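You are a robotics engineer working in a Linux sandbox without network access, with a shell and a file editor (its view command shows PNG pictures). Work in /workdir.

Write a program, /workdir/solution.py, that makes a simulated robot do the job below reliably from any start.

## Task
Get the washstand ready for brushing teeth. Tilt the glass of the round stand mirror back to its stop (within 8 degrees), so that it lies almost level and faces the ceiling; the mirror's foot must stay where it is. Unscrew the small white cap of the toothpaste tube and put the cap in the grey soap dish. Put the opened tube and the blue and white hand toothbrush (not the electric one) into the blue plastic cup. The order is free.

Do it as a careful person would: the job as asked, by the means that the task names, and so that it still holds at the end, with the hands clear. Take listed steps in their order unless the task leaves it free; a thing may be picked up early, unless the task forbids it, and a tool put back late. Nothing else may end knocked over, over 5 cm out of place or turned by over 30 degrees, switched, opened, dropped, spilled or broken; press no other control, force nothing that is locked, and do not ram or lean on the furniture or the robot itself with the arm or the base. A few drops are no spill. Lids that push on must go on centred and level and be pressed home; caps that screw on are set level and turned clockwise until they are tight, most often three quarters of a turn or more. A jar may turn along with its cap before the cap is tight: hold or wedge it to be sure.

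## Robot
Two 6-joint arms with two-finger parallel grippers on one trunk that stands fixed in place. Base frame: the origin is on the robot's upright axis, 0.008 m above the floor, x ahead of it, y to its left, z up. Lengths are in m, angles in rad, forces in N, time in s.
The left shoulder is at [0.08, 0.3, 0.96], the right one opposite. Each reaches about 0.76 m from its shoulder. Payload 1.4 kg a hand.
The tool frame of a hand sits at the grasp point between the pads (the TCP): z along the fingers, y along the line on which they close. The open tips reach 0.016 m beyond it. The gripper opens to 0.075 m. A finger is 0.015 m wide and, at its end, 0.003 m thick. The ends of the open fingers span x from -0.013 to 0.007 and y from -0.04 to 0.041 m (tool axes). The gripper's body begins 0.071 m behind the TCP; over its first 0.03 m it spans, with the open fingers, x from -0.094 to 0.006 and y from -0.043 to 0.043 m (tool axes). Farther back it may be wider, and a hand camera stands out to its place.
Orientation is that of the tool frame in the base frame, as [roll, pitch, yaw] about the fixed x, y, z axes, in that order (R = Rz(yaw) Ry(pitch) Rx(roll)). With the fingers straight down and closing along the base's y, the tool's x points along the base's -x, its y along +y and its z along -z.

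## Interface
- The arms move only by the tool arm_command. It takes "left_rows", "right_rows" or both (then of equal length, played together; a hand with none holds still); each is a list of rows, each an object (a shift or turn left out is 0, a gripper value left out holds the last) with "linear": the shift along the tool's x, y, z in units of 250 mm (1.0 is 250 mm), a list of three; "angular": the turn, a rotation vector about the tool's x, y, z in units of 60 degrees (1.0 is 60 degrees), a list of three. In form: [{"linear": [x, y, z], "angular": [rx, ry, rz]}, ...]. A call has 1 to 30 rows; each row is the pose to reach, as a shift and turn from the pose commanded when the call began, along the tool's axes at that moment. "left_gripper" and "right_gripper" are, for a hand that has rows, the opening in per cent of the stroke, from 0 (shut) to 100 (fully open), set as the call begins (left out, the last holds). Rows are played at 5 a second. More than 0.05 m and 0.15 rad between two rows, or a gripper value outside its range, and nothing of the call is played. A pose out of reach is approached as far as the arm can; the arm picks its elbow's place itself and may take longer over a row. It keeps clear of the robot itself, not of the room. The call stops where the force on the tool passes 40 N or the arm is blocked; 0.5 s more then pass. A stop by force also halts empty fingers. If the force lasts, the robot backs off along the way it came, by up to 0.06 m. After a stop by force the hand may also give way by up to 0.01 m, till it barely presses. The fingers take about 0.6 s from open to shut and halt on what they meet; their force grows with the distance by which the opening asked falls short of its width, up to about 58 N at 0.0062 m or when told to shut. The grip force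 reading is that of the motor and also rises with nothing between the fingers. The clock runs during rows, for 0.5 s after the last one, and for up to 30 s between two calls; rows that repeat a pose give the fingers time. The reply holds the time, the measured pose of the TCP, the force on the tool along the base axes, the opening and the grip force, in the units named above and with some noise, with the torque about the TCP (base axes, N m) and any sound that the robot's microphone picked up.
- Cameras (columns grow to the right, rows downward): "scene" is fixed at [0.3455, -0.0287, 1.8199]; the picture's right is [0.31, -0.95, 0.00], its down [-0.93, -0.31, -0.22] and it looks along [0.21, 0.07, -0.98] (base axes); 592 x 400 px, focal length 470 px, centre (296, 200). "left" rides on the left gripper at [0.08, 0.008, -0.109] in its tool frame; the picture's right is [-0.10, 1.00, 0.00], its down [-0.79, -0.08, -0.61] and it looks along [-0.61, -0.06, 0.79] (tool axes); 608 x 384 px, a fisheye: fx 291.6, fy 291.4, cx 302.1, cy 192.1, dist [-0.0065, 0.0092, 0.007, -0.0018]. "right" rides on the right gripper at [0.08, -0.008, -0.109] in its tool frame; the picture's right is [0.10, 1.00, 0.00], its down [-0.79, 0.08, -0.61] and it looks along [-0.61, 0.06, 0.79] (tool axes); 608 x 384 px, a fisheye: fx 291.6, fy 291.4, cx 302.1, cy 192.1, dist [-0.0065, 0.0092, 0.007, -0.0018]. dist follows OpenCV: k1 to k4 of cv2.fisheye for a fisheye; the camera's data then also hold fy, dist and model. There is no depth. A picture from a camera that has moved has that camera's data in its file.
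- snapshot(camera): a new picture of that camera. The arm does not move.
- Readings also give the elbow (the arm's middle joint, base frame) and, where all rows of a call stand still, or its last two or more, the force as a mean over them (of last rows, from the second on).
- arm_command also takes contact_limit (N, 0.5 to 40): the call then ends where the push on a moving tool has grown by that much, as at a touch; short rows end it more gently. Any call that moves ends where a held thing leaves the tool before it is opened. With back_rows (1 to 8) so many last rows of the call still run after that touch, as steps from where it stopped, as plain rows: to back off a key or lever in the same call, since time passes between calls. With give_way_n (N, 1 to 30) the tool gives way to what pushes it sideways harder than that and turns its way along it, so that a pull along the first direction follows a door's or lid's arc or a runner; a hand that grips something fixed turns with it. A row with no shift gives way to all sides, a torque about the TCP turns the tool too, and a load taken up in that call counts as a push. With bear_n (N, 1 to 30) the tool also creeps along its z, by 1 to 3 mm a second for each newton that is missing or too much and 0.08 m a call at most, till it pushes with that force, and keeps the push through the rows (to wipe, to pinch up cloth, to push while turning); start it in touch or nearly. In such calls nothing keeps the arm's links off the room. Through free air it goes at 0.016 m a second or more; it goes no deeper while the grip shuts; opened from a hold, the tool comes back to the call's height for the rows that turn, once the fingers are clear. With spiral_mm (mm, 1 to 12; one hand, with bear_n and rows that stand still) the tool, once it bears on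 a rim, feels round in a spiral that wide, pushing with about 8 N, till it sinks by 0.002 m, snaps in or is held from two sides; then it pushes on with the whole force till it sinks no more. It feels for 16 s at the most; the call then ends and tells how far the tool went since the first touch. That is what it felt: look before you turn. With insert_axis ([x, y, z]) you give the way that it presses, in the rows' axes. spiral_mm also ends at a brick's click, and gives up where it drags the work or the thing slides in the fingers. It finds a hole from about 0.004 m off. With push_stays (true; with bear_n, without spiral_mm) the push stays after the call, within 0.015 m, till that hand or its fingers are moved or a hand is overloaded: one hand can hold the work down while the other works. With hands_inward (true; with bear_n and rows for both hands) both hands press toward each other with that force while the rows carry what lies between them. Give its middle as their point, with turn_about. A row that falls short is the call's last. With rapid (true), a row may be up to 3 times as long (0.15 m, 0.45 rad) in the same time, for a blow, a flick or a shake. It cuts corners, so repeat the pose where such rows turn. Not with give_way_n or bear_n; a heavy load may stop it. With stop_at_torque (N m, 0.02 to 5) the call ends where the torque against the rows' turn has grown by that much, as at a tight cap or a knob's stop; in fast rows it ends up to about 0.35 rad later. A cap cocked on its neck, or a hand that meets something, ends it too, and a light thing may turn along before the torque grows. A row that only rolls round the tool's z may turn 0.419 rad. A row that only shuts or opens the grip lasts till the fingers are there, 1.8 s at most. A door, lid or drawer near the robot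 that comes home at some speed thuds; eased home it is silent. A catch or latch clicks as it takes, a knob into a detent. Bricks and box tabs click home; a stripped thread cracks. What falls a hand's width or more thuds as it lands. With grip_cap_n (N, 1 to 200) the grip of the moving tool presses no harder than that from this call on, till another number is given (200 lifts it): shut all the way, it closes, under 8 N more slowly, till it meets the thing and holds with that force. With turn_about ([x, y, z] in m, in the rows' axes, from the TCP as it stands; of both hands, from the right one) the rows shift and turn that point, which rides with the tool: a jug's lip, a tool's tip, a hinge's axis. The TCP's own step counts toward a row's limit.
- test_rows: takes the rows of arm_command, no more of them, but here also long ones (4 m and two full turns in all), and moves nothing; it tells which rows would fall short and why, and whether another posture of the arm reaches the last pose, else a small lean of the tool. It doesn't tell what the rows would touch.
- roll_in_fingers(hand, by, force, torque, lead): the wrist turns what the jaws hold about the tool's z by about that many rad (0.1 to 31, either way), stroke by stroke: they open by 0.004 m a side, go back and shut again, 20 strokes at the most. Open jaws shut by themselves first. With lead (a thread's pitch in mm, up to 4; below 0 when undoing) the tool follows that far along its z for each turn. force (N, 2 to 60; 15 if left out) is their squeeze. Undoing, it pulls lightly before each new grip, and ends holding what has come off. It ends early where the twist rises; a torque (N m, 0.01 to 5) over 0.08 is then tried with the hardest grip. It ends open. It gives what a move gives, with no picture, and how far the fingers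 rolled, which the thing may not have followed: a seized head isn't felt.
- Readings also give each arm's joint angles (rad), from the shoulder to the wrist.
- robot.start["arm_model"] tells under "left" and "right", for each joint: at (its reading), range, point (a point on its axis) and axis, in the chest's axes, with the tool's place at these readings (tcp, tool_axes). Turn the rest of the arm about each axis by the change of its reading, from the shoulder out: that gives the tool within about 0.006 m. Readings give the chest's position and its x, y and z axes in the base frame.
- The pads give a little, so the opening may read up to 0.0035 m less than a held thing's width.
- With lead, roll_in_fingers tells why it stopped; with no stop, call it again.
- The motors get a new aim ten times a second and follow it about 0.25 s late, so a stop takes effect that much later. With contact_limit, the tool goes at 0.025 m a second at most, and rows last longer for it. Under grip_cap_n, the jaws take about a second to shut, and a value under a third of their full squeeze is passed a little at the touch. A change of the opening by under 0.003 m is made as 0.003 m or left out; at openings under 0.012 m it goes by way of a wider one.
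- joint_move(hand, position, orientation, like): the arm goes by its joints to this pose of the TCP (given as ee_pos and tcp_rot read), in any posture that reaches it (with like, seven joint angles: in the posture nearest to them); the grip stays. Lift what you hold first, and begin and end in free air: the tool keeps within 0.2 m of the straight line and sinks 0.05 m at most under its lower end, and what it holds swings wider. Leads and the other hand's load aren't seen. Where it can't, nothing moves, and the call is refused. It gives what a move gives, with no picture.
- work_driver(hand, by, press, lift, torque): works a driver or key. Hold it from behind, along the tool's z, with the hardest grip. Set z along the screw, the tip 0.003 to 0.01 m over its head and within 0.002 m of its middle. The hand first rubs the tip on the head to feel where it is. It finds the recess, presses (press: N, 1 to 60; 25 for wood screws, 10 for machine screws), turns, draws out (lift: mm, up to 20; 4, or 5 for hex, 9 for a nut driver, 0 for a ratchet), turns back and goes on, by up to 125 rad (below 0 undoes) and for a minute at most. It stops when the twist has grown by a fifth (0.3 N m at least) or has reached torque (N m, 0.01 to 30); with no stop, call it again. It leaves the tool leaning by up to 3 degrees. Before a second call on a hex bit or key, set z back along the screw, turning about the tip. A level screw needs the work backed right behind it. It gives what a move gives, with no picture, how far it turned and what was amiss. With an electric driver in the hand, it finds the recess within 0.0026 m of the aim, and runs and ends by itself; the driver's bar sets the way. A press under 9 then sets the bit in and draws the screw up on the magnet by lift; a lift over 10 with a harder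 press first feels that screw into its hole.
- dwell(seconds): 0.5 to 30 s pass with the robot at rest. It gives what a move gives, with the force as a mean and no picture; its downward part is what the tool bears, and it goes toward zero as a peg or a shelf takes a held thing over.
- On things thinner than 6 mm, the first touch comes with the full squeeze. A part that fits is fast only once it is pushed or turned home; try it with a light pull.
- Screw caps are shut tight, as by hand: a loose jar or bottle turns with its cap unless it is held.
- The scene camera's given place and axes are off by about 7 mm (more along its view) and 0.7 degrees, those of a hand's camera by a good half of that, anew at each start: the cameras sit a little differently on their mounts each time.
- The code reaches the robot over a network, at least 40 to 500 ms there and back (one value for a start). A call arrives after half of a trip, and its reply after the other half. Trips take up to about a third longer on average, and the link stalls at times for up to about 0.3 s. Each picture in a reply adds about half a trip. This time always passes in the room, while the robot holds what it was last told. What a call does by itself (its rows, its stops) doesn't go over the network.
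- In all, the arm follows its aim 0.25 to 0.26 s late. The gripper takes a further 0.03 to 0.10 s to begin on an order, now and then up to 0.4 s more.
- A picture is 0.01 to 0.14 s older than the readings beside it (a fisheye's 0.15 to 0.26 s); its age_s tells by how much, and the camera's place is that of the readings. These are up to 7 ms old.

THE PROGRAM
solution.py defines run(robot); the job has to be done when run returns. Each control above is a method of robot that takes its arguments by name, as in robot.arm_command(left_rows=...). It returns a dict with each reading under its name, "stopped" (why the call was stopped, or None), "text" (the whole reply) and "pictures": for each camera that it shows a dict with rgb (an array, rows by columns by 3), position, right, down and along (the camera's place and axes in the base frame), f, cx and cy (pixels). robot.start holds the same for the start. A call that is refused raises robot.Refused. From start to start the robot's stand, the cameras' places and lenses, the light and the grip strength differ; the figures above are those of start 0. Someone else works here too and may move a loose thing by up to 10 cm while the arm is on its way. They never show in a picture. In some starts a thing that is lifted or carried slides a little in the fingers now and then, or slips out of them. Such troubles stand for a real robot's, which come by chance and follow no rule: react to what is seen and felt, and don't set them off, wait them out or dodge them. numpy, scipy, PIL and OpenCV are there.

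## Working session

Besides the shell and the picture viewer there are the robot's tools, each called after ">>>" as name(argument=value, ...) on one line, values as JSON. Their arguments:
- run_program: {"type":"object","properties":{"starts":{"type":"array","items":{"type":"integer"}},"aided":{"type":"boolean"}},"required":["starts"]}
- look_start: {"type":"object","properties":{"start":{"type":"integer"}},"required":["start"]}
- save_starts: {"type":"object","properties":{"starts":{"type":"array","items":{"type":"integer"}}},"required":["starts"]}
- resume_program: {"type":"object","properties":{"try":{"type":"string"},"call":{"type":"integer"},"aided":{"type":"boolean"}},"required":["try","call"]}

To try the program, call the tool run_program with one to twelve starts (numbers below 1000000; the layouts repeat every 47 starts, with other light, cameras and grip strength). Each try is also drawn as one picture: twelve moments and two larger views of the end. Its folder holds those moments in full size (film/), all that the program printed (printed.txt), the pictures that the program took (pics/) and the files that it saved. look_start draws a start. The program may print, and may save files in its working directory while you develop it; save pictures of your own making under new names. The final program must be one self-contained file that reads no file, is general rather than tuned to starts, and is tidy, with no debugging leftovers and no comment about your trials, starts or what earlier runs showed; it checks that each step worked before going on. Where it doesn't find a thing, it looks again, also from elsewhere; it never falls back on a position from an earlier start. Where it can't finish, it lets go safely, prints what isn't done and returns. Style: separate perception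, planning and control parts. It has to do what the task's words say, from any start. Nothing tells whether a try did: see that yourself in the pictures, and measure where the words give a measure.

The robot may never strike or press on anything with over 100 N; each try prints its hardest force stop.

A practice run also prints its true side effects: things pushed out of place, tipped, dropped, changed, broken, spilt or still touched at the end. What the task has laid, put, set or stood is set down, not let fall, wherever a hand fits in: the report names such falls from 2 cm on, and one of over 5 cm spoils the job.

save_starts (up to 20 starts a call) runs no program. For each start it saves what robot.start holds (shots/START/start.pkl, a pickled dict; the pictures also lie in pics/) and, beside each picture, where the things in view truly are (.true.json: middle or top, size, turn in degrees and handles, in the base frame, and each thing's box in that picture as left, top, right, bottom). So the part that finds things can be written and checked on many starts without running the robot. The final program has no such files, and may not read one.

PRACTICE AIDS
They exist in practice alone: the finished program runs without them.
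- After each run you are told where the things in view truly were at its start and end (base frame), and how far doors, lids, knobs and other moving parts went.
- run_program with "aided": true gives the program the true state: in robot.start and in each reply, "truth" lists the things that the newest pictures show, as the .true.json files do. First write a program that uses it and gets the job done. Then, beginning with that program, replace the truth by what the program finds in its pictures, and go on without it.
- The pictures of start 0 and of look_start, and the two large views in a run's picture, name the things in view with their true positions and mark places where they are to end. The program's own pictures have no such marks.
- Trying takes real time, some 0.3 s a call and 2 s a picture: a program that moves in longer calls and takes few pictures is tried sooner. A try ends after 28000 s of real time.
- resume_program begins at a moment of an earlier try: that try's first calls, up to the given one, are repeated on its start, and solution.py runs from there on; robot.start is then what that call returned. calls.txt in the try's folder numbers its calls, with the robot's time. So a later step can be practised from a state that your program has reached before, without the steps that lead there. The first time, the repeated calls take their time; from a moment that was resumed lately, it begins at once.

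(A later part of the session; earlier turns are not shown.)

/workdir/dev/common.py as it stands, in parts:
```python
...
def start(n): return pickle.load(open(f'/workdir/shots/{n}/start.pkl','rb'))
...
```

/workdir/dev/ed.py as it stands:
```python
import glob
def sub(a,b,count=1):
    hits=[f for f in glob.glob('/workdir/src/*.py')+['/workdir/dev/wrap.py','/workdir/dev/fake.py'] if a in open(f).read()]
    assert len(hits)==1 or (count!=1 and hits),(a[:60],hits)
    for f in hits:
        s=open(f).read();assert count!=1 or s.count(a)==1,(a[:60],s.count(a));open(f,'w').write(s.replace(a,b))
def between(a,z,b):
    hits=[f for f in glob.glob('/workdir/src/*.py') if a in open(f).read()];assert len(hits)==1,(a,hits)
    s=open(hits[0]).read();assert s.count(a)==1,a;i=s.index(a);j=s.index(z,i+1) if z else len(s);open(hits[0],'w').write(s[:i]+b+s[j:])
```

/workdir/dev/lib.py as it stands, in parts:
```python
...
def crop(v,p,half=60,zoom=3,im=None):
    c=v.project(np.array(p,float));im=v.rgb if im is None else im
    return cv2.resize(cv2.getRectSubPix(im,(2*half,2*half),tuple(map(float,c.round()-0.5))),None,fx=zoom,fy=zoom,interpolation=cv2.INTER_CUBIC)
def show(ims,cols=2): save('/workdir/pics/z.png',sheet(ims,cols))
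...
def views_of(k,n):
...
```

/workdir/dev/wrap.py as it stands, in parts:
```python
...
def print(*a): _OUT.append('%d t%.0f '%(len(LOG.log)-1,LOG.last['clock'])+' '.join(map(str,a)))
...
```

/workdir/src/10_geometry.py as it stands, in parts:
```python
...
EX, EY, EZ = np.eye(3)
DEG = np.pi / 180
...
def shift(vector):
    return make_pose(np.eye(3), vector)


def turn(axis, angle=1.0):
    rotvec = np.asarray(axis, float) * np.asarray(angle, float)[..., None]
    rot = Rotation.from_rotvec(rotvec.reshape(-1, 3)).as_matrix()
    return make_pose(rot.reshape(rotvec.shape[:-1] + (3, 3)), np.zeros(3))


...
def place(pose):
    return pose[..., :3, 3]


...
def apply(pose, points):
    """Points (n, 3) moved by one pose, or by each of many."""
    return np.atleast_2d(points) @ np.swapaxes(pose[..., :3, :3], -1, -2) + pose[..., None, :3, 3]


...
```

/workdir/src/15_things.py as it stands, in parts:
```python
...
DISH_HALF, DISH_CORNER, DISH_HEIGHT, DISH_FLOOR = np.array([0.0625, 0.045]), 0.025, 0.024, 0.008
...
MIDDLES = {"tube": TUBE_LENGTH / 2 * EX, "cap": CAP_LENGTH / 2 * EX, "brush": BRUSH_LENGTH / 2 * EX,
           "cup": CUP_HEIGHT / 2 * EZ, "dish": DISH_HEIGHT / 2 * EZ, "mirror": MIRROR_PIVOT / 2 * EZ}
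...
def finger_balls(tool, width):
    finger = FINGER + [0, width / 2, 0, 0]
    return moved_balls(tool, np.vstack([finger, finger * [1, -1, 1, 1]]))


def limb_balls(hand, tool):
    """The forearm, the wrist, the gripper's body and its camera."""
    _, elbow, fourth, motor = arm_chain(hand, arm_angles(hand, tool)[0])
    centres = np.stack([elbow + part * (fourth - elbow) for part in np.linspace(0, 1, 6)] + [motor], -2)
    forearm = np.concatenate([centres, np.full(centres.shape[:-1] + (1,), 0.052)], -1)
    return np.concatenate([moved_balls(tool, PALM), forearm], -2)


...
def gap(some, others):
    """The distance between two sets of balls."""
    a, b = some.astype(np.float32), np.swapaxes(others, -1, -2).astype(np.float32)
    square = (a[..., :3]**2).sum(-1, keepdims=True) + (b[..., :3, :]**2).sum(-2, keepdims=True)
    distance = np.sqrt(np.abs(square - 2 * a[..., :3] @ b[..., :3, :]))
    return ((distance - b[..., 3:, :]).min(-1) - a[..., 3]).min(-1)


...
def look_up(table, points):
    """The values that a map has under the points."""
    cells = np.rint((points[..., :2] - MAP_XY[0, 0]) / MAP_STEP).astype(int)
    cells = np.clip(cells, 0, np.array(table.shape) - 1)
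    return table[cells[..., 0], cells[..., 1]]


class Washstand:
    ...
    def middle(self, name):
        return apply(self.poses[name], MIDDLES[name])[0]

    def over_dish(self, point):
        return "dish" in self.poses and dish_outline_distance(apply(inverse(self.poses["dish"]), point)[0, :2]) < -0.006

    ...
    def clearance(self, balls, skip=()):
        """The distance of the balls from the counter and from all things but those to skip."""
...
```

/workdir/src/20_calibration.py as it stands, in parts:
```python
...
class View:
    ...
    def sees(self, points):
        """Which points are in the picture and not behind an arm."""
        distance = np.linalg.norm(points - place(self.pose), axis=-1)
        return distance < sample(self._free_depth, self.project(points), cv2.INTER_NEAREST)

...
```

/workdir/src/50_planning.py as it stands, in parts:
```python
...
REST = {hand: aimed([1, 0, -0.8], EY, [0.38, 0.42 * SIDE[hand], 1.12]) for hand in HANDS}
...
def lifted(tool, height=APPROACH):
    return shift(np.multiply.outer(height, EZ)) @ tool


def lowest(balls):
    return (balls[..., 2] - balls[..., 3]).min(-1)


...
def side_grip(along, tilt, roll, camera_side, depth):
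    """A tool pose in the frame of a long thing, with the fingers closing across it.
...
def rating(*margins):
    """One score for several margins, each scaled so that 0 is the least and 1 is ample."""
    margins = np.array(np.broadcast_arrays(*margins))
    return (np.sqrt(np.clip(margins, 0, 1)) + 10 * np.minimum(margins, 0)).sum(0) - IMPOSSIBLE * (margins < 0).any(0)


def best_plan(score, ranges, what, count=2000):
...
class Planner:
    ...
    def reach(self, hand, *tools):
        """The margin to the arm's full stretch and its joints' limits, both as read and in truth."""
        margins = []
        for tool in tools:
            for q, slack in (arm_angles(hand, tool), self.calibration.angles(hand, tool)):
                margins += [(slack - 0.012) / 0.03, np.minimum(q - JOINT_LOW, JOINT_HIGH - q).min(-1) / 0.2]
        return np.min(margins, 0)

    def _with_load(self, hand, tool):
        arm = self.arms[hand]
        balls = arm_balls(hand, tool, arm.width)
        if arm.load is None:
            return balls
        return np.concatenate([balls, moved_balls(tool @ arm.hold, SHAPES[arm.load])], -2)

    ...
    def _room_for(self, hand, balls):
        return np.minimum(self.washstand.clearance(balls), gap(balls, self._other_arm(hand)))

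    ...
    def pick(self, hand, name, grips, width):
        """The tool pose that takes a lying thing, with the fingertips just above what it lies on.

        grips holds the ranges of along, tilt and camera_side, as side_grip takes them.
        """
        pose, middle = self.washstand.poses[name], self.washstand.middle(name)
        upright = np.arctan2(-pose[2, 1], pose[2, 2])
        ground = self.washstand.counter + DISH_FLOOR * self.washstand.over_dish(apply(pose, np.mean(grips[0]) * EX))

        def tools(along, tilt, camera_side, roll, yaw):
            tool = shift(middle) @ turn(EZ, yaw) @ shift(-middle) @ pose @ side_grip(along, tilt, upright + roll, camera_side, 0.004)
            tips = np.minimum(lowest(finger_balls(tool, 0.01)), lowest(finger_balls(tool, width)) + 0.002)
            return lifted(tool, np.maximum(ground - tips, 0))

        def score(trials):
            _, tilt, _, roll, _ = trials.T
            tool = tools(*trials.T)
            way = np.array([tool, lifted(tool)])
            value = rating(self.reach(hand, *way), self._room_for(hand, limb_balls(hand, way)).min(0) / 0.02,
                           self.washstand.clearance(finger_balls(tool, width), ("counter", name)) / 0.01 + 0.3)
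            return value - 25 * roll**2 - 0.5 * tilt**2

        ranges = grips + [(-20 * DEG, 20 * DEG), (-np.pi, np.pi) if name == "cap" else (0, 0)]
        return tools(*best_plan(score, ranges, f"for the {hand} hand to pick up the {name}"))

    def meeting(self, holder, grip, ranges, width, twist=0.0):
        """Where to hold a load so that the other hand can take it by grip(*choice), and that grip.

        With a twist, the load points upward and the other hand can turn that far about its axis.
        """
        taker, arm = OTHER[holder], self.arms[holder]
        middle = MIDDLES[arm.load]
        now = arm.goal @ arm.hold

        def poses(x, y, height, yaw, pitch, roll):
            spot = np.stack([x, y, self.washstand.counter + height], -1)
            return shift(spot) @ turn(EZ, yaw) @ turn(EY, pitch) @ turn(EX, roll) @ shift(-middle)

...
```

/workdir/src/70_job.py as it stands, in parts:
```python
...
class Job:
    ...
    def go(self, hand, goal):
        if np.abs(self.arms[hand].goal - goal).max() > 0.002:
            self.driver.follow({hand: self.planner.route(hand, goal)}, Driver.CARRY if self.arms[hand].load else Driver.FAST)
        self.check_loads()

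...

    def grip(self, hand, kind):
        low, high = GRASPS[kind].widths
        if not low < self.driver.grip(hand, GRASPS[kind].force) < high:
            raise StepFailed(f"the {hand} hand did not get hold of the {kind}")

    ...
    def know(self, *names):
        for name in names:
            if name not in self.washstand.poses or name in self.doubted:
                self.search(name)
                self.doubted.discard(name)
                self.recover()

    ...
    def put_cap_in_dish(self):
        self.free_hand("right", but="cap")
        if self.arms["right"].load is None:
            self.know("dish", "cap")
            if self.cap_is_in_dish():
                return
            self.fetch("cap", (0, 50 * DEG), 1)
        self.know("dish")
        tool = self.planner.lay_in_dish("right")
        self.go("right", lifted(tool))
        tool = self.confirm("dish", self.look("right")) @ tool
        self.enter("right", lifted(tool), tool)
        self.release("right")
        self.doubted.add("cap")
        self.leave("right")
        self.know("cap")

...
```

>>> run_program(starts=[6,7,8,9,10,11,12,13,14], aided=true)

```text
start 6: the program ran to its end; ended at 589 s after 297 calls; force stops 0; side effects: none; picture: runs/009_start6/film.png
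truly, at the start (base frame, m): tilting mirror glass middle [0.659, 0.272, 0.902], turned to 0.0 degrees (shut 0.0, open 80.0); spare toothbrush middle [0.548, -0.054, 0.793], turned -92.0 degrees; plastic cup middle [0.681, -0.239, 0.834], turned 178.0 degrees; toothpaste tube middle [0.629, 0.006, 0.79], turned 166.0 degrees; stand mirror middle [0.659, 0.272, 0.844], turned 178.0 degrees; toothpaste tube cap middle [0.61, -0.069, 0.795], turned 166.0 degrees; soap dish middle [0.696, -0.099, 0.796], turned 178.0 degrees; right top drawer middle [0.704, -0.389, 0.637], slid to 0.0 (shut 0.0, open 0.38); nail brush middle [0.806, -0.393, 0.801], turned -162.0 degrees; sunday lid middle [0.837, -0.274, 0.81], turned to -0.0 degrees (shut 0.0, open 115.0)
truly, at the end (base frame, m): tilting mirror glass middle [0.659, 0.272, 0.902], turned to 80.0 degrees (shut 0.0, open 80.0); spare toothbrush middle [0.676, -0.264, 0.883], turned -96.0 degrees; plastic cup middle [0.678, -0.235, 0.834], turned 175.0 degrees; toothpaste tube middle [0.668, -0.22, 0.863], turned -139.0 degrees
truly, parts that move: tilting mirror glass turns from 0 (shut) to 80 (open) degrees: 0 at the start, 0 to 80 on the way, 80 at the end; right top drawer slides from 0 (shut) to 380 (open) mm: 0 at the start, 0 to 0 on the way, 0 at the end; sunday lid turns from 0 (shut) to 115 (open) degrees: -0 at the start, -0 to -0 on the way, -0 at the end; monday lid turns from 0 (shut) to 115 (open) degrees: -0 at the start, -0 to -0 on the way, -0 at the end; saturday lid turns from 0 (shut) to 115 (open) degrees: -0 at the start, -0 to -0 on the way, -0 at the end; tuesday lid turns from 0 (shut) to 115 (open) degrees: -0 at the start, -0 to -0 on the way, -0 at the end; friday lid turns from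 0 (shut) to 115 (open) degrees: -0 at the start, -0 to -0 on the way, -0 at the end; thursday lid turns from 0 (shut) to 115 (open) degrees: -0 at the start, -0 to -0 on the way, -0 at the end
1 setbacks; 297 t588 The washstand is ready.

start 7: the program ran to its end; ended at 478 s after 230 calls; force stops 0; side effects: none; picture: runs/009_start7/film.png
truly, at the start (base frame, m): tilting mirror glass middle [0.626, 0.212, 0.901], turned to 0.0 degrees (shut 0.0, open 80.0); spare toothbrush middle [0.505, -0.111, 0.791], turned -94.0 degrees; plastic cup middle [0.633, -0.299, 0.833], turned 176.0 degrees; toothpaste tube middle [0.589, -0.053, 0.788], turned 164.0 degrees; toothpaste tube cap middle [0.567, -0.128, 0.793], turned 164.0 degrees; stand mirror middle [0.626, 0.212, 0.842], turned 176.0 degrees; soap dish middle [0.652, -0.16, 0.795], turned 176.0 degrees; right top drawer middle [0.652, -0.45, 0.635], slid to 0.0 (shut 0.0, open 0.38); nail brush middle [0.754, -0.457, 0.8], turned -164.0 degrees; saturday lid middle [0.79, -0.309, 0.809], turned to -0.0 degrees (shut 0.0, open 115.0); sunday lid middle [0.788, -0.339, 0.809], turned to -0.0 degrees (shut 0.0, open 115.0); friday lid middle [0.792, -0.279, 0.809], turned to -0.0 degrees (shut 0.0, open 115.0); thursday lid middle [0.794, -0.25, 0.809], turned to -0.0 degrees (shut 0.0, open 115.0); weekly pill box middle [0.797, -0.25, 0.795], turned 176.0 degrees; wednesday lid middle [0.796, -0.22, 0.809], turned to -0.0 degrees (shut 0.0, open 115.0); tuesday lid middle [0.798, -0.19, 0.809], turned to -0.0 degrees (shut 0.0, open 115.0)
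truly, at the end (base frame, m): tilting mirror glass middle [0.626, 0.212, 0.901], turned to 80.0 degrees (shut 0.0, open 80.0); spare toothbrush middle [0.613, -0.322, 0.874], turned -166.0 degrees; plastic cup middle [0.633, -0.299, 0.833], turned 176.0 degrees; toothpaste tube middle [0.622, -0.287, 0.86], turned -134.0 degrees
truly, parts that move: tilting mirror glass turns from 0 (shut) to 80 (open) degrees: 0 at the start, 0 to 80 on the way, 80 at the end; right top drawer slides from 0 (shut) to 380 (open) mm: 0 at the start, 0 to 0 on the way, 0 at the end; saturday lid turns from 0 (shut) to 115 (open) degrees: -0 at the start, -0 to -0 on the way, -0 at the end; sunday lid turns from 0 (shut) to 115 (open) degrees: -0 at the start, -0 to -0 on the way, -0 at the end; friday lid turns from 0 (shut) to 115 (open) degrees: -0 at the start, -0 to -0 on the way, -0 at the end; thursday lid turns from 0 (shut) to 115 (open) degrees: -0 at the start, -0 to -0 on the way, -0 at the end; wednesday lid turns from 0 (shut) to 115 (open) degrees: -0 at the start, -0 to -0 on the way, -0 at the end; tuesday lid turns from 0 (shut) to 115 (open) degrees: -0 at the start, -0 to -0 on the way, -0 at the end
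0 setbacks; 230 t478 The washstand is ready.

start 8: the program ran to its end; ended at 487 s after 229 calls; force stops 0; side effects: none; picture: runs/009_start8/film.png
truly, at the start (base frame, m): tilting mirror glass middle [0.626, 0.151, 0.898], turned to 0.0 degrees (shut 0.0, open 80.0); spare toothbrush middle [0.5, -0.17, 0.788], turned -95.0 degrees; plastic cup middle [0.625, -0.361, 0.83], turned 175.0 degrees; toothpaste tube middle [0.585, -0.114, 0.786], turned 163.0 degrees; toothpaste tube cap middle [0.562, -0.188, 0.79], turned 163.0 degrees; soap dish middle [0.647, -0.222, 0.792], turned 175.0 degrees; stand mirror middle [0.626, 0.151, 0.839], turned 175.0 degrees; friday lid middle [0.784, -0.344, 0.806], turned to -0.0 degrees (shut 0.0, open 115.0); thursday lid middle [0.787, -0.314, 0.806], turned to -0.0 degrees (shut 0.0, open 115.0); saturday lid middle [0.782, -0.373, 0.806], turned to -0.0 degrees (shut 0.0, open 115.0); wednesday lid middle [0.789, -0.284, 0.806], turned to -0.0 degrees (shut 0.0, open 115.0); sunday lid middle [0.779, -0.403, 0.806], turned to -0.0 degrees (shut 0.0, open 115.0); weekly pill box middle [0.79, -0.314, 0.792], turned 175.0 degrees; tuesday lid middle [0.791, -0.254, 0.806], turned to -0.0 degrees (shut 0.0, open 115.0); right top drawer middle [0.641, -0.512, 0.632], slid to 0.0 (shut 0.0, open 0.38); monday lid middle [0.794, -0.224, 0.806], turned to -0.0 degrees (shut 0.0, open 115.0)
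truly, at the end (base frame, m): tilting mirror glass middle [0.626, 0.151, 0.898], turned to 80.0 degrees (shut 0.0, open 80.0); spare toothbrush middle [0.634, -0.342, 0.871], turned 74.0 degrees; plastic cup middle [0.625, -0.358, 0.83], turned 175.0 degrees; toothpaste tube middle [0.613, -0.344, 0.859], turned -131.0 degrees
truly, parts that move: tilting mirror glass turns from 0 (shut) to 80 (open) degrees: 0 at the start, 0 to 80 on the way, 80 at the end; friday lid turns from 0 (shut) to 115 (open) degrees: -0 at the start, -0 to -0 on the way, -0 at the end; thursday lid turns from 0 (shut) to 115 (open) degrees: -0 at the start, -0 to -0 on the way, -0 at the end; saturday lid turns from 0 (shut) to 115 (open) degrees: -0 at the start, -0 to -0 on the way, -0 at the end; wednesday lid turns from 0 (shut) to 115 (open) degrees: -0 at the start, -0 to -0 on the way, -0 at the end; sunday lid turns from 0 (shut) to 115 (open) degrees: -0 at the start, -0 to -0 on the way, -0 at the end; tuesday lid turns from 0 (shut) to 115 (open) degrees: -0 at the start, -0 to -0 on the way, -0 at the end; right top drawer slides from 0 (shut) to 380 (open) mm: 0 at the start, 0 to 0 on the way, 0 at the end
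0 setbacks; 229 t487 The washstand is ready.

start 9: the program ran to its end; ended at 724 s after 331 calls; force stops 0; side effects: none; picture: runs/009_start9/film.png
truly, at the start (base frame, m): tilting mirror glass middle [0.644, 0.226, 0.906], turned to 0.0 degrees (shut 0.0, open 80.0); spare toothbrush middle [0.564, -0.11, 0.796], turned -87.0 degrees; plastic cup middle [0.714, -0.281, 0.838], turned -177.0 degrees; toothpaste tube middle [0.639, -0.042, 0.793], turned 171.0 degrees; stand mirror middle [0.644, 0.226, 0.847], turned -177.0 degrees; toothpaste tube cap middle [0.627, -0.119, 0.798], turned 171.0 degrees; soap dish middle [0.716, -0.141, 0.8], turned -177.0 degrees; right top drawer middle [0.752, -0.428, 0.64], slid to 0.0 (shut 0.0, open 0.38)
truly, at the end (base frame, m): tilting mirror glass middle [0.643, 0.226, 0.906], turned to 80.0 degrees (shut 0.0, open 80.0); spare toothbrush middle [0.713, -0.26, 0.879], turned 58.0 degrees; plastic cup middle [0.714, -0.281, 0.838], turned -177.0 degrees; toothpaste tube middle [0.728, -0.278, 0.864], turned -74.0 degrees
truly, parts that move: tilting mirror glass turns from 0 (shut) to 80 (open) degrees: 0 at the start, 0 to 80 on the way, 80 at the end; right top drawer slides from 0 (shut) to 380 (open) mm: 0 at the start, 0 to 0 on the way, 0 at the end; monday lid turns from 0 (shut) to 115 (open) degrees: -0 at the start, -0 to -0 on the way, -0 at the end; sunday lid turns from 0 (shut) to 115 (open) degrees: -0 at the start, -0 to -0 on the way, -0 at the end; saturday lid turns from 0 (shut) to 115 (open) degrees: -0 at the start, -0 to -0 on the way, -0 at the end; friday lid turns from 0 (shut) to 115 (open) degrees: -0 at the start, -0 to -0 on the way, -0 at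 the end; thursday lid turns from 0 (shut) to 115 (open) degrees: -0 at the start, -0 to -0 on the way, -0 at the end; wednesday lid turns from 0 (shut) to 115 (open) degrees: -0 at the start, -0 to -0 on the way, -0 at the end
2 setbacks; 331 t724 The washstand is ready.

start 10: the program ran to its end; ended at 519 s after 249 calls; force stops 0; side effects: none; picture: runs/009_start10/film.png
truly, at the start (base frame, m): tilting mirror glass middle [0.523, 0.307, 0.898], turned to 0.0 degrees (shut 0.0, open 80.0); spare toothbrush middle [0.464, -0.032, 0.788], turned -83.0 degrees; plastic cup middle [0.625, -0.194, 0.83], turned -173.0 degrees; toothpaste tube middle [0.535, 0.04, 0.785], turned 174.0 degrees; toothpaste tube cap middle [0.528, -0.038, 0.79], turned 174.0 degrees; soap dish middle [0.618, -0.054, 0.792], turned -173.0 degrees; right top drawer middle [0.671, -0.339, 0.632], slid to 0.0 (shut 0.0, open 0.38); nail brush middle [0.772, -0.327, 0.797], turned -153.0 degrees; left top drawer middle [0.544, 0.692, 0.632], slid to 0.0 (shut 0.0, open 0.38); stand mirror middle [0.523, 0.307, 0.839], turned -173.0 degrees; sunday lid middle [0.784, -0.205, 0.805], turned to -0.0 degrees (shut 0.0, open 115.0); saturday lid middle [0.78, -0.175, 0.805], turned to -0.0 degrees (shut 0.0, open 115.0); friday lid middle [0.777, -0.145, 0.805], turned to -0.0 degrees (shut 0.0, open 115.0); thursday lid middle [0.773, -0.115, 0.805], turned to -0.0 degrees (shut 0.0, open 115.0); weekly pill box middle [0.776, -0.115, 0.792], turned -173.0 degrees; wednesday lid middle [0.77, -0.086, 0.805], turned to -0.0 degrees (shut 0.0, open 115.0)
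truly, at the end (base frame, m): tilting mirror glass middle [0.523, 0.307, 0.898], turned to 80.0 degrees (shut 0.0, open 80.0); spare toothbrush middle [0.637, -0.212, 0.872], turned -18.0 degrees; plastic cup middle [0.624, -0.195, 0.83], turned -173.0 degrees; toothpaste tube middle [0.638, -0.188, 0.857], turned -68.0 degrees; stand mirror middle [0.523, 0.307, 0.839], turned -173.0 degrees; toothpaste tube cap middle [0.509, -0.2, 0.788], turned -2.0 degrees
truly, parts that move: tilting mirror glass turns from 0 (shut) to 80 (open) degrees: 0 at the start, 0 to 80 on the way, 80 at the end; right top drawer slides from 0 (shut) to 380 (open) mm: 0 at the start, 0 to 0 on the way, 0 at the end; left top drawer slides from 0 (shut) to 380 (open) mm: 0 at the start, 0 to 0 on the way, 0 at the end; sunday lid turns from 0 (shut) to 115 (open) degrees: -0 at the start, -0 to -0 on the way, -0 at the end; saturday lid turns from 0 (shut) to 115 (open) degrees: -0 at the start, -0 to -0 on the way, -0 at the end; friday lid turns from 0 (shut) to 115 (open) degrees: -0 at the start, -0 to -0 on the way, -0 at the end; thursday lid turns from 0 (shut) to 115 (open) degrees: -0 at the start, -0 to -0 on the way, -0 at the end; wednesday lid turns from 0 (shut) to 115 (open) degrees: -0 at the start, -0 to -0 on the way, -0 at the end
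7 setbacks; 249 t520 Not done: putting the cap in the soap dish

start 11: the program ran to its end; ended at 481 s after 234 calls; force stops 0; side effects: none; picture: runs/009_start11/film.png
truly, at the start (base frame, m): tilting mirror glass middle [0.571, 0.172, 0.892], turned to 0.0 degrees (shut 0.0, open 80.0); spare toothbrush middle [0.449, -0.151, 0.782], turned -94.0 degrees; plastic cup middle [0.577, -0.34, 0.824], turned 176.0 degrees; toothpaste tube middle [0.533, -0.093, 0.78], turned 164.0 degrees; toothpaste tube cap middle [0.511, -0.168, 0.785], turned 164.0 degrees; stand mirror middle [0.571, 0.172, 0.833], turned 176.0 degrees; soap dish middle [0.596, -0.201, 0.786], turned 176.0 degrees; friday lid middle [0.736, -0.321, 0.8], turned to -0.0 degrees (shut 0.0, open 115.0); saturday lid middle [0.734, -0.35, 0.8], turned to -0.0 degrees (shut 0.0, open 115.0); thursday lid middle [0.738, -0.291, 0.8], turned to -0.0 degrees (shut 0.0, open 115.0); sunday lid middle [0.732, -0.38, 0.8], turned to -0.0 degrees (shut 0.0, open 115.0); wednesday lid middle [0.74, -0.261, 0.8], turned to -0.0 degrees (shut 0.0, open 115.0); weekly pill box middle [0.741, -0.291, 0.786], turned 176.0 degrees; tuesday lid middle [0.742, -0.231, 0.8], turned to -0.0 degrees (shut 0.0, open 115.0); monday lid middle [0.744, -0.201, 0.8], turned to -0.0 degrees (shut 0.0, open 115.0); nail brush middle [0.697, -0.498, 0.791], turned -164.0 degrees
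truly, at the end (base frame, m): tilting mirror glass middle [0.571, 0.172, 0.892], turned to 80.0 degrees (shut 0.0, open 80.0); spare toothbrush middle [0.587, -0.356, 0.864], turned -42.0 degrees; plastic cup middle [0.577, -0.34, 0.824], turned 175.0 degrees; toothpaste tube middle [0.594, -0.336, 0.852], turned -78.0 degrees
truly, parts that move: tilting mirror glass turns from 0 (shut) to 80 (open) degrees: 0 at the start, 0 to 80 on the way, 80 at the end; friday lid turns from 0 (shut) to 115 (open) degrees: -0 at the start, -0 to -0 on the way, -0 at the end; saturday lid turns from 0 (shut) to 115 (open) degrees: -0 at the start, -0 to -0 on the way, -0 at the end; thursday lid turns from 0 (shut) to 115 (open) degrees: -0 at the start, -0 to -0 on the way, -0 at the end; sunday lid turns from 0 (shut) to 115 (open) degrees: -0 at the start, -0 to -0 on the way, -0 at the end; wednesday lid turns from 0 (shut) to 115 (open) degrees: -0 at the start, -0 to -0 on the way, -0 at the end; tuesday lid turns from 0 (shut) to 115 (open) degrees: -0 at the start, -0 to -0 on the way, -0 at the end; monday lid turns from 0 (shut) to 115 (open) degrees: -0 at the start, -0 to -0 on the way, -0 at the end
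0 setbacks; 234 t480 The washstand is ready.

start 12: the program ran to its end; ended at 516 s after 226 calls; force stops 0; side effects: none; picture: runs/009_start12/film.png
truly, at the start (base frame, m): tilting mirror glass middle [0.639, 0.216, 0.895], turned to 0.0 degrees (shut 0.0, open 80.0); spare toothbrush middle [0.502, -0.1, 0.785], turned -97.0 degrees; plastic cup middle [0.62, -0.295, 0.827], turned 173.0 degrees; toothpaste tube middle [0.588, -0.046, 0.783], turned 161.0 degrees; toothpaste tube cap middle [0.563, -0.12, 0.788], turned 161.0 degrees; stand mirror middle [0.639, 0.216, 0.836], turned 173.0 degrees; soap dish middle [0.646, -0.157, 0.789], turned 173.0 degrees; right top drawer middle [0.631, -0.447, 0.629], slid to 0.0 (shut 0.0, open 0.38); nail brush middle [0.732, -0.459, 0.794], turned -167.0 degrees; sunday lid middle [0.773, -0.343, 0.803], turned to -0.0 degrees (shut 0.0, open 115.0); saturday lid middle [0.776, -0.313, 0.803], turned to -0.0 degrees (shut 0.0, open 115.0); friday lid middle [0.78, -0.283, 0.803], turned to -0.0 degrees (shut 0.0, open 115.0); thursday lid middle [0.783, -0.253, 0.803], turned to -0.0 degrees (shut 0.0, open 115.0); weekly pill box middle [0.786, -0.254, 0.789], turned 173.0 degrees; wednesday lid middle [0.787, -0.224, 0.803], turned to -0.0 degrees (shut 0.0, open 115.0); tuesday lid middle [0.79, -0.194, 0.803], turned to -0.0 degrees (shut 0.0, open 115.0)
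truly, at the end (base frame, m): tilting mirror glass middle [0.639, 0.216, 0.895], turned to 80.0 degrees (shut 0.0, open 80.0); spare toothbrush middle [0.589, -0.301, 0.874], turned -155.0 degrees; plastic cup middle [0.62, -0.295, 0.827], turned 173.0 degrees; toothpaste tube middle [0.638, -0.291, 0.856], turned -79.0 degrees
truly, parts that move: tilting mirror glass turns from 0 (shut) to 80 (open) degrees: 0 at the start, 0 to 80 on the way, 80 at the end; right top drawer slides from 0 (shut) to 380 (open) mm: 0 at the start, 0 to 0 on the way, 0 at the end; sunday lid turns from 0 (shut) to 115 (open) degrees: -0 at the start, -0 to -0 on the way, -0 at the end; saturday lid turns from 0 (shut) to 115 (open) degrees: -0 at the start, -0 to -0 on the way, -0 at the end; friday lid turns from 0 (shut) to 115 (open) degrees: -0 at the start, -0 to -0 on the way, -0 at the end; thursday lid turns from 0 (shut) to 115 (open) degrees: -0 at the start, -0 to -0 on the way, -0 at the end; wednesday lid turns from 0 (shut) to 115 (open) degrees: -0 at the start, -0 to -0 on the way, -0 at the end; tuesday lid turns from 0 (shut) to 115 (open) degrees: -0 at the start, -0 to -0 on the way, -0 at the end
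0 setbacks; 226 t516 The washstand is ready.

start 13: the program ran to its end; ended at 458 s after 228 calls; force stops 0; side effects: none; picture: runs/009_start13/film.png
truly, at the start (base frame, m): tilting mirror glass middle [0.602, 0.169, 0.895], turned to 0.0 degrees (shut 0.0, open 80.0); spare toothbrush middle [0.464, -0.147, 0.785], turned -97.0 degrees; plastic cup middle [0.582, -0.342, 0.827], turned 173.0 degrees; toothpaste tube middle [0.55, -0.093, 0.782], turned 161.0 degrees; toothpaste tube cap middle [0.525, -0.167, 0.787], turned 161.0 degrees; soap dish middle [0.608, -0.204, 0.789], turned 173.0 degrees; stand mirror middle [0.602, 0.169, 0.836], turned 173.0 degrees; friday lid middle [0.741, -0.331, 0.802], turned to -0.0 degrees (shut 0.0, open 115.0); saturday lid middle [0.738, -0.36, 0.802], turned to -0.0 degrees (shut 0.0, open 115.0); thursday lid middle [0.745, -0.301, 0.802], turned to -0.0 degrees (shut 0.0, open 115.0); sunday lid middle [0.734, -0.39, 0.802], turned to -0.0 degrees (shut 0.0, open 115.0); wednesday lid middle [0.748, -0.271, 0.802], turned to -0.0 degrees (shut 0.0, open 115.0); weekly pill box middle [0.748, -0.301, 0.789], turned 173.0 degrees; tuesday lid middle [0.752, -0.241, 0.802], turned to -0.0 degrees (shut 0.0, open 115.0); nail brush middle [0.693, -0.506, 0.794], turned -167.0 degrees; right top drawer middle [0.592, -0.493, 0.629], slid to 0.0 (shut 0.0, open 0.38)
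truly, at the end (base frame, m): tilting mirror glass middle [0.602, 0.169, 0.895], turned to 80.0 degrees (shut 0.0, open 80.0); spare toothbrush middle [0.578, -0.32, 0.868], turned 63.0 degrees; plastic cup middle [0.581, -0.342, 0.827], turned 173.0 degrees; toothpaste tube middle [0.595, -0.337, 0.853], turned -70.0 degrees
truly, parts that move: tilting mirror glass turns from 0 (shut) to 80 (open) degrees: 0 at the start, 0 to 80 on the way, 80 at the end; friday lid turns from 0 (shut) to 115 (open) degrees: -0 at the start, -0 to -0 on the way, -0 at the end; saturday lid turns from 0 (shut) to 115 (open) degrees: -0 at the start, -0 to -0 on the way, -0 at the end; thursday lid turns from 0 (shut) to 115 (open) degrees: -0 at the start, -0 to -0 on the way, -0 at the end; sunday lid turns from 0 (shut) to 115 (open) degrees: -0 at the start, -0 to -0 on the way, -0 at the end; wednesday lid turns from 0 (shut) to 115 (open) degrees: -0 at the start, -0 to -0 on the way, -0 at the end; tuesday lid turns from 0 (shut) to 115 (open) degrees: -0 at the start, -0 to -0 on the way, -0 at the end; right top drawer slides from 0 (shut) to 380 (open) mm: 0 at the start, 0 to 0 on the way, 0 at the end
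0 setbacks; 228 t458 The washstand is ready.

start 14: the program ran to its end; ended at 580 s after 252 calls; force stops 0; side effects: none; picture: runs/009_start14/film.png
truly, at the start (base frame, m): tilting mirror glass middle [0.564, 0.255, 0.898], turned to 0.0 degrees (shut 0.0, open 80.0); spare toothbrush middle [0.496, -0.083, 0.788], turned -84.0 degrees; plastic cup middle [0.653, -0.248, 0.83], turned -174.0 degrees; toothpaste tube middle [0.569, -0.012, 0.785], turned 173.0 degrees; stand mirror middle [0.564, 0.255, 0.839], turned -174.0 degrees; toothpaste tube cap middle [0.56, -0.09, 0.79], turned 173.0 degrees; soap dish middle [0.649, -0.108, 0.792], turned -174.0 degrees; right top drawer middle [0.695, -0.394, 0.632], slid to 0.0 (shut 0.0, open 0.38); nail brush middle [0.796, -0.385, 0.797], turned -154.0 degrees; sunday lid middle [0.812, -0.263, 0.806], turned to -0.0 degrees (shut 0.0, open 115.0); saturday lid middle [0.809, -0.233, 0.806], turned to -0.0 degrees (shut 0.0, open 115.0); friday lid middle [0.806, -0.203, 0.806], turned to -0.0 degrees (shut 0.0, open 115.0); thursday lid middle [0.803, -0.174, 0.806], turned to -0.0 degrees (shut 0.0, open 115.0); electric toothbrush middle [0.834, 0.345, 0.795], turned -74.0 degrees; weekly pill box middle [0.806, -0.173, 0.792], turned -174.0 degrees; wednesday lid middle [0.8, -0.144, 0.806], turned to -0.0 degrees (shut 0.0, open 115.0)
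truly, at the end (base frame, m): tilting mirror glass middle [0.564, 0.256, 0.898], turned to 80.0 degrees (shut 0.0, open 80.0); spare toothbrush middle [0.673, -0.265, 0.877], turned -46.0 degrees; plastic cup middle [0.652, -0.248, 0.83], turned -175.0 degrees; toothpaste tube middle [0.634, -0.245, 0.859], turned -98.0 degrees; stand mirror middle [0.564, 0.256, 0.839], turned -175.0 degrees
truly, parts that move: tilting mirror glass turns from 0 (shut) to 80 (open) degrees: 0 at the start, 0 to 80 on the way, 80 at the end; right top drawer slides from 0 (shut) to 380 (open) mm: 0 at the start, 0 to 0 on the way, 0 at the end; sunday lid turns from 0 (shut) to 115 (open) degrees: -0 at the start, -0 to -0 on the way, -0 at the end; saturday lid turns from 0 (shut) to 115 (open) degrees: -0 at the start, -0 to -0 on the way, -0 at the end; friday lid turns from 0 (shut) to 115 (open) degrees: -0 at the start, -0 to -0 on the way, -0 at the end; thursday lid turns from 0 (shut) to 115 (open) degrees: -0 at the start, -0 to -0 on the way, -0 at the end; wednesday lid turns from 0 (shut) to 115 (open) degrees: -0 at the start, -0 to -0 on the way, -0 at the end; monday lid turns from 0 (shut) to 115 (open) degrees: -0 at the start, -0 to -0 on the way, -0 at the end
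1 setbacks; 252 t580 The washstand is ready.
```

```bash
cd /workdir; for n in 6 9 10 14; do echo == $n; grep -B3 -A2 -E "Setback| NO |TEXT" runs/009_start$n/out.txt; done; grep -E " NO |TEXT" runs/009_start{7,8,11,12,13}/out.txt; grep -H loose_cap runs/009*/out.txt | cut -c10-; grep -H "slid" runs/009*/out.txt | awk '$NF>7' | cut -c10-
```

```text
== 6
141 t269   on_counter dish ok 0.55/0.55 [ 0.698 -0.1    0.796] err [ 2. -1. -0.] off [-2.  1.  0.]
147 t277   enter right  [ 0.2 -0.  -1.4] F [-6.0, -2.8, 1.5] w 0.0164 56.1
153 t287   on_counter dish ok 0.61/0.61 [ 0.698 -0.101  0.796] err [ 2. -2. -0.] off [-4. -0.  3.]
153 t287   loose_cap cap NO 0.42/0.42 [ 0.667 -0.097  0.803] err [15.  1.  4.] off [-1.  1.  0.]
157 t296   on_counter dish ok 0.58/0.58 [ 0.701 -0.101  0.796] err [ 5. -2. -0.] off [-3.  2.  2.]
157 t296   loose_cap cap ok 0.67/0.67 [ 0.655 -0.098  0.8  ] err [ 3. -0.  1.] off [-0.  1.  0.]
--
223 t429   grip right  [-4.   0.4  1.5] F [-3.4, -2.0, 4.1] w 0.0084 37.9
227 t431   in_hand brush ok 0.68/0.67 [ 0.547 -0.055  0.835] err [ 1. -1. -3.] off [-0. -0. -0.] slid 2.0
240 t458   enter right  [-0.4  1.  -0.6] F [0.7, 1.2, 0.7] w 0.0084 38.2
245 t472 Setback: no way was found for the right hand to pick up the brush
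251 t486   on_counter brush ok 0.72/0.60 [ 0.529 -0.182  0.789] err [-1. -0. -4.] off [-1.  0. -1.]
260 t516   on_counter brush ok 0.70/0.59 [ 0.53  -0.183  0.789] err [ 0. -1. -4.] off [0. 1. 1.]
== 9
215 t438   enter right  [-0.3  0.7  0.3] F [-2.1, -0.3, 1.9] w 0.0263 0.1
217 t442   grip right  [-0.5  0.8 -0.2] F [-1.1, 0.2, 1.2] w 0.0087 35.2
221 t445   in_hand brush ok 0.69/0.68 [ 0.562 -0.11   0.84 ] err [ 0.  0. -2.] off [-0.  1.  1.] slid 3.3
224 t467   TEXT arm_command stopped in row 10 (right hand): the held thing left the tool; the commanded pose is now the measured one
225 t468 Setback: a move ended early: stopped in row 10 (right hand): the held thing left the tool; the commanded pose is now the measured one
235 t498   on_counter brush ok 0.72/0.63 [ 0.64  -0.179  0.791] err [ 0.  0. -5.] off [1. 0. 0.]
245 t534   on_counter brush ok 0.67/0.63 [ 0.641 -0.179  0.792] err [ 1.  0. -4.] off [-0.  0. -0.]
--
260 t556   grip right  [-0.1 -0.1 -0.1] F [-7.7, -2.1, 2.4] w 0.0075 38.1
264 t558   in_hand brush ok 0.61/0.67 [ 0.642 -0.176  0.84 ] err [ 1.  1. -3.] off [-0.  1.  0.] slid 3.7
275 t584   enter right  [0.5 0.2 0.5] F [9.0, 3.1, -1.3] w 0.0075 37.4
280 t599 Setback: no way was found for the right hand to pick up the brush
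286 t614   on_counter brush ok 0.69/0.61 [ 0.583 -0.242  0.793] err [ 1.  0. -3.] off [0. 0. 0.]
295 t647   on_counter brush ok 0.66/0.58 [ 0.582 -0.241  0.793] err [ 0.  1. -3.] off [1. 0. 1.]
== 10
128 t247   in_hand tube ok 0.60/0.60 [ 0.532 -0.122  0.876] err [-0. -4.  3.] off [-1. -1.  1.] slid 5.0
131 t253   grip right  [ 1.  -0.7  1. ] F [-1.2, 0.8, 1.2] w 0.0166 57.9
133 t260   cap_comes_off right True [-0.6  0.7 -1. ] F [3.2, 0.5, 0.2] w 0.0166 57.8
134 t262 Setback: no way was found to reach the dish
135 t265 Setback: no way was found to reach the dish
136 t269 Setback: no way was found to reach the dish
137 t273 Setback: no way was found to reach the dish
138 t276 Setback: no way was found to reach the dish
139 t280 Setback: no way was found to reach the dish
144 t296   enter right  [ 0.3 -0.2 -0.5] F [-2.9, 0.1, 1.6] w 0.0164 57.9
157 t327   in_hand tube ok 0.47/0.54 [ 0.513 -0.127  0.903] err [ 1. -4.  1.] off [ 0.  0. -0.] slid 4.8
--
197 t397   on_counter cup ok 0.64/0.64 [ 0.623 -0.198  0.831] err [-1. -3.  1.] off [0. 0. 1.]
197 t397   in_cup tube ok 0.57/0.52 [ 0.637 -0.189  0.859] err [-0. -0.  3.] off [ 1.  0. -1.]
203 t416   on_counter brush ok 0.69/0.63 [ 0.52  -0.074  0.786] err [-8.  1. -2.] off [-1.  1. -1.]
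203 t416 Setback: the brush has moved
213 t449   on_counter brush ok 0.67/0.62 [ 0.528 -0.08   0.786] err [ 0. -5. -2.] off [0. 1. 0.]
220 t459   enter right  [0.1 0.  0.2] F [-2.4, -1.8, 0.8] w 0.0272 0.1
== 14
195 t429   on_counter brush ok 0.70/0.58 [ 0.496 -0.083  0.785] err [-0. -0. -3.] off [-1. -1. -0.]
198 t436   enter right  [0.1 0.6 0.8] F [-0.3, -0.6, 1.5] w 0.0268 0.0
200 t441   grip right  [-1.7  0.8 -1.8] F [-2.5, -0.1, 1.1] w 0.0088 39.7
201 t444   TEXT arm_command stopped in row 7 (right hand): the held thing left the tool; the commanded pose is now the measured one
202 t444 Setback: a move ended early: stopped in row 7 (right hand): the held thing left the tool; the commanded pose is now the measured one
212 t474   on_counter brush ok 0.71/0.58 [ 0.499 -0.085  0.784] err [ 2. -0. -4.] off [ 0.  1. -0.]
222 t508   on_counter brush ok 0.68/0.61 [ 0.498 -0.085  0.785] err [ 1. -0. -3.] off [-0. -0.  0.]
start11/out.txt:151 t297   loose_cap cap ok 0.65/0.65 [ 0.599 -0.201  0.791] err [ 1. -2.  1.] off [-1.  1. -0.]
start12/out.txt:141 t311   loose_cap cap ok 0.65/0.65 [ 0.644 -0.158  0.794] err [-1.  1.  1.] off [ 0. -1. -1.]
start13/out.txt:144 t282   loose_cap cap ok 0.64/0.64 [ 0.607 -0.201  0.795] err [-1.  1.  2.] off [-1. -1. -1.]
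start14/out.txt:147 t310   loose_cap cap ok 0.75/0.75 [ 0.648 -0.114  0.797] err [-0. -1.  1.] off [-1.  1. -0.]
start6/out.txt:153 t287   loose_cap cap NO 0.42/0.42 [ 0.667 -0.097  0.803] err [15.  1.  4.] off [-1.  1.  0.]
start6/out.txt:157 t296   loose_cap cap ok 0.67/0.67 [ 0.655 -0.098  0.8  ] err [ 3. -0.  1.] off [-0.  1.  0.]
start7/out.txt:147 t290   loose_cap cap ok 0.64/0.64 [ 0.651 -0.16   0.803] err [-2.  0.  4.] off [ 1. -2. -2.]
start8/out.txt:147 t300   loose_cap cap ok 0.67/0.67 [ 0.631 -0.22   0.8  ] err [-1. -1.  3.] off [-1.  1. -1.]
start9/out.txt:157 t309   loose_cap cap ok 0.70/0.70 [ 0.691 -0.142  0.808] err [-1.  1.  4.] off [-0. -2. -3.]
start6/out.txt:68 t136   in_hand tube ok 0.49/0.57 [ 0.632 -0.001  0.824] err [ 0. -0.  0.] off [-0. -2.  0.] slid 32.5
start9/out.txt:188 t385   in_hand tube ok 0.49/0.52 [ 0.752 -0.275  0.98 ] err [-1.  2. -1.] off [ 1. -0.  1.] slid 8.8
```

```bash
cd /workdir/dev && cat > /tmp/e.py <<'E'
import sys;sys.path.insert(0,'/workdir/dev')
from ed import *
between('        pose, middle = self.washstand.poses[name], self.washstand.middle(name)\n        upright','    def meeting','''        pose = self.washstand.poses[name]
        upright = np.arctan2(-pose[2, 1], pose[2, 2])
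        ground = self.washstand.counter + DISH_FLOOR * self.washstand.over_dish(apply(pose, np.mean(grips[0]) * EX))

        def tools(along, tilt, camera_side, roll, askew):
            level = pose @ shift(np.multiply.outer(along, EX)) @ turn(EX, upright) @ turn(EZ, askew)
            tool = level @ side_grip(0, tilt, roll, camera_side, 0.004)
            tips = np.minimum(lowest(finger_balls(tool, 0.01)), lowest(finger_balls(tool, width)) + 0.002)
            return lifted(tool, np.maximum(ground - tips, 0))

        def score(trials):
            _, tilt, _, roll, askew = trials.T
            tool = tools(*trials.T)
            way = np.array([tool, lifted(tool)])
            value = rating(self.reach(hand, *way), self._room_for(hand, limb_balls(hand, way)).min(0) / 0.02,
                           self.washstand.clearance(finger_balls(tool, width), ("counter", name)) / 0.01 + 0.3)
            return value - 25 * roll**2 - 0.5 * tilt**2 - (0 if name == "cap" else 12 * askew**2)

        ranges = grips + [(-20 * DEG, 20 * DEG), (-np.pi, np.pi) if name == "cap" else (-0.25, 0.25)]
        return tools(*best_plan(score, ranges, f"for the {hand} hand to pick up the {name}"))

    def aside(self, hand, spot):
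        """A pose near the present one in which a loaded hand leaves the spot to the other hand."""
        arm = self.arms[hand]
        column = np.c_[spot + np.outer(np.linspace(0, 0.2, 5), EZ - 0.5 * EX), np.zeros(5)]

        def tools(trials):
            return shift(place(arm.goal) + trials[:, :3]) @ turn(EZ, trials[:, 3]) @ shift(-place(arm.goal)) @ arm.goal

        def score(trials):
            tool = tools(trials)
            balls = self._with_load(hand, tool)
            inside = look_up(self.washstand.edge_distances, apply(tool @ arm.hold, MIDDLES[arm.load])[:, 0])
            value = rating(self.reach(hand, tool), (self._room_for(hand, balls) - 0.01) / 0.02, inside / 0.08)
            return value + 20 * np.minimum(gap(balls, column), 0.11) - np.linalg.norm(trials * [3, 3, 9, 0.4], axis=1)

        ranges = [(-0.1, 0.1), (-0.3, 0.3), (-0.03, 0.08), (-1, 1)]
        return tools(best_plan(score, ranges, f"for the {hand} hand to make room")[None])[0]

''')
sub('''        self.know("dish")
        tool = self.planner.lay_in_dish''','''        self.know("dish")
        self.make_room("left", self.washstand.middle("dish"))
        tool = self.planner.lay_in_dish''')
sub('''    def grip(self, hand, kind):''','''    def make_room(self, hand, spot):
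        self.go(hand, self.planner.aside(hand, spot) if self.arms[hand].load else REST[hand])

    def grip(self, hand, kind):''')
E
python3 /tmp/e.py
cat > /tmp/a.py <<'E'
import sys;sys.path.insert(0,'/workdir/dev')
from replay import *
print([(j['range']) for j in start(0)['arm_model']['right']['joints']] if 'joints' in start(0)['arm_model']['right'] else start(0)['arm_model']['right'])
V=views_of(9,10);p=np.array([0.509,-0.2,0.788])
ims=[lab(crop(v,p,30,4),f'{i}{v.camera}') for i,v in V.items() if i>150 and v.sees(p[None])[0]]
show(ims[:15],5)
E
python3 /tmp/a.py
```

```text
{'at': [-0.00489, 0.4667, 0.0, 1.62926, 1.03899, 1.56643, -0.00454], 'range': [[-2.58309, 3.01942], [-1.53589, 2.05949], [0.0, 0.0], [0.03491, 3.05433], [-1.53589, 1.53589], [0.03491, 3.10669], [-2.05949, 2.05949]], 'point': [[0.06, -0.3, -0.0409], [0.08, -0.3001, 0.0], [0.08, -0.3001, 0.0], [0.1988, -0.3007, 0.2358], [0.4409, -0.3018, 0.1649], [0.4808, -0.3021, 0.0911], [0.4416, -0.3017, 0.0556]], 'axis': [[0.0, 0.0, 1.0], [0.0049, 1.0, 0.0], [0.0, 0.0, 0.0], [0.0049, 1.0, 0.0], [0.0049, 1.0, 0.0], [-1.0, 0.0049, -0.0067], [0.0067, 0.0043, -1.0]], 'slides': [False, False, False, False, False, False, False], 'tcp': [0.3985, -0.3011, -0.0757], 'tool_axes': [[-1.0, 0.0004, -0.0067], [0.0004, 1.0, 0.0043], [0.0067, 0.0043, -1.0]]}
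```

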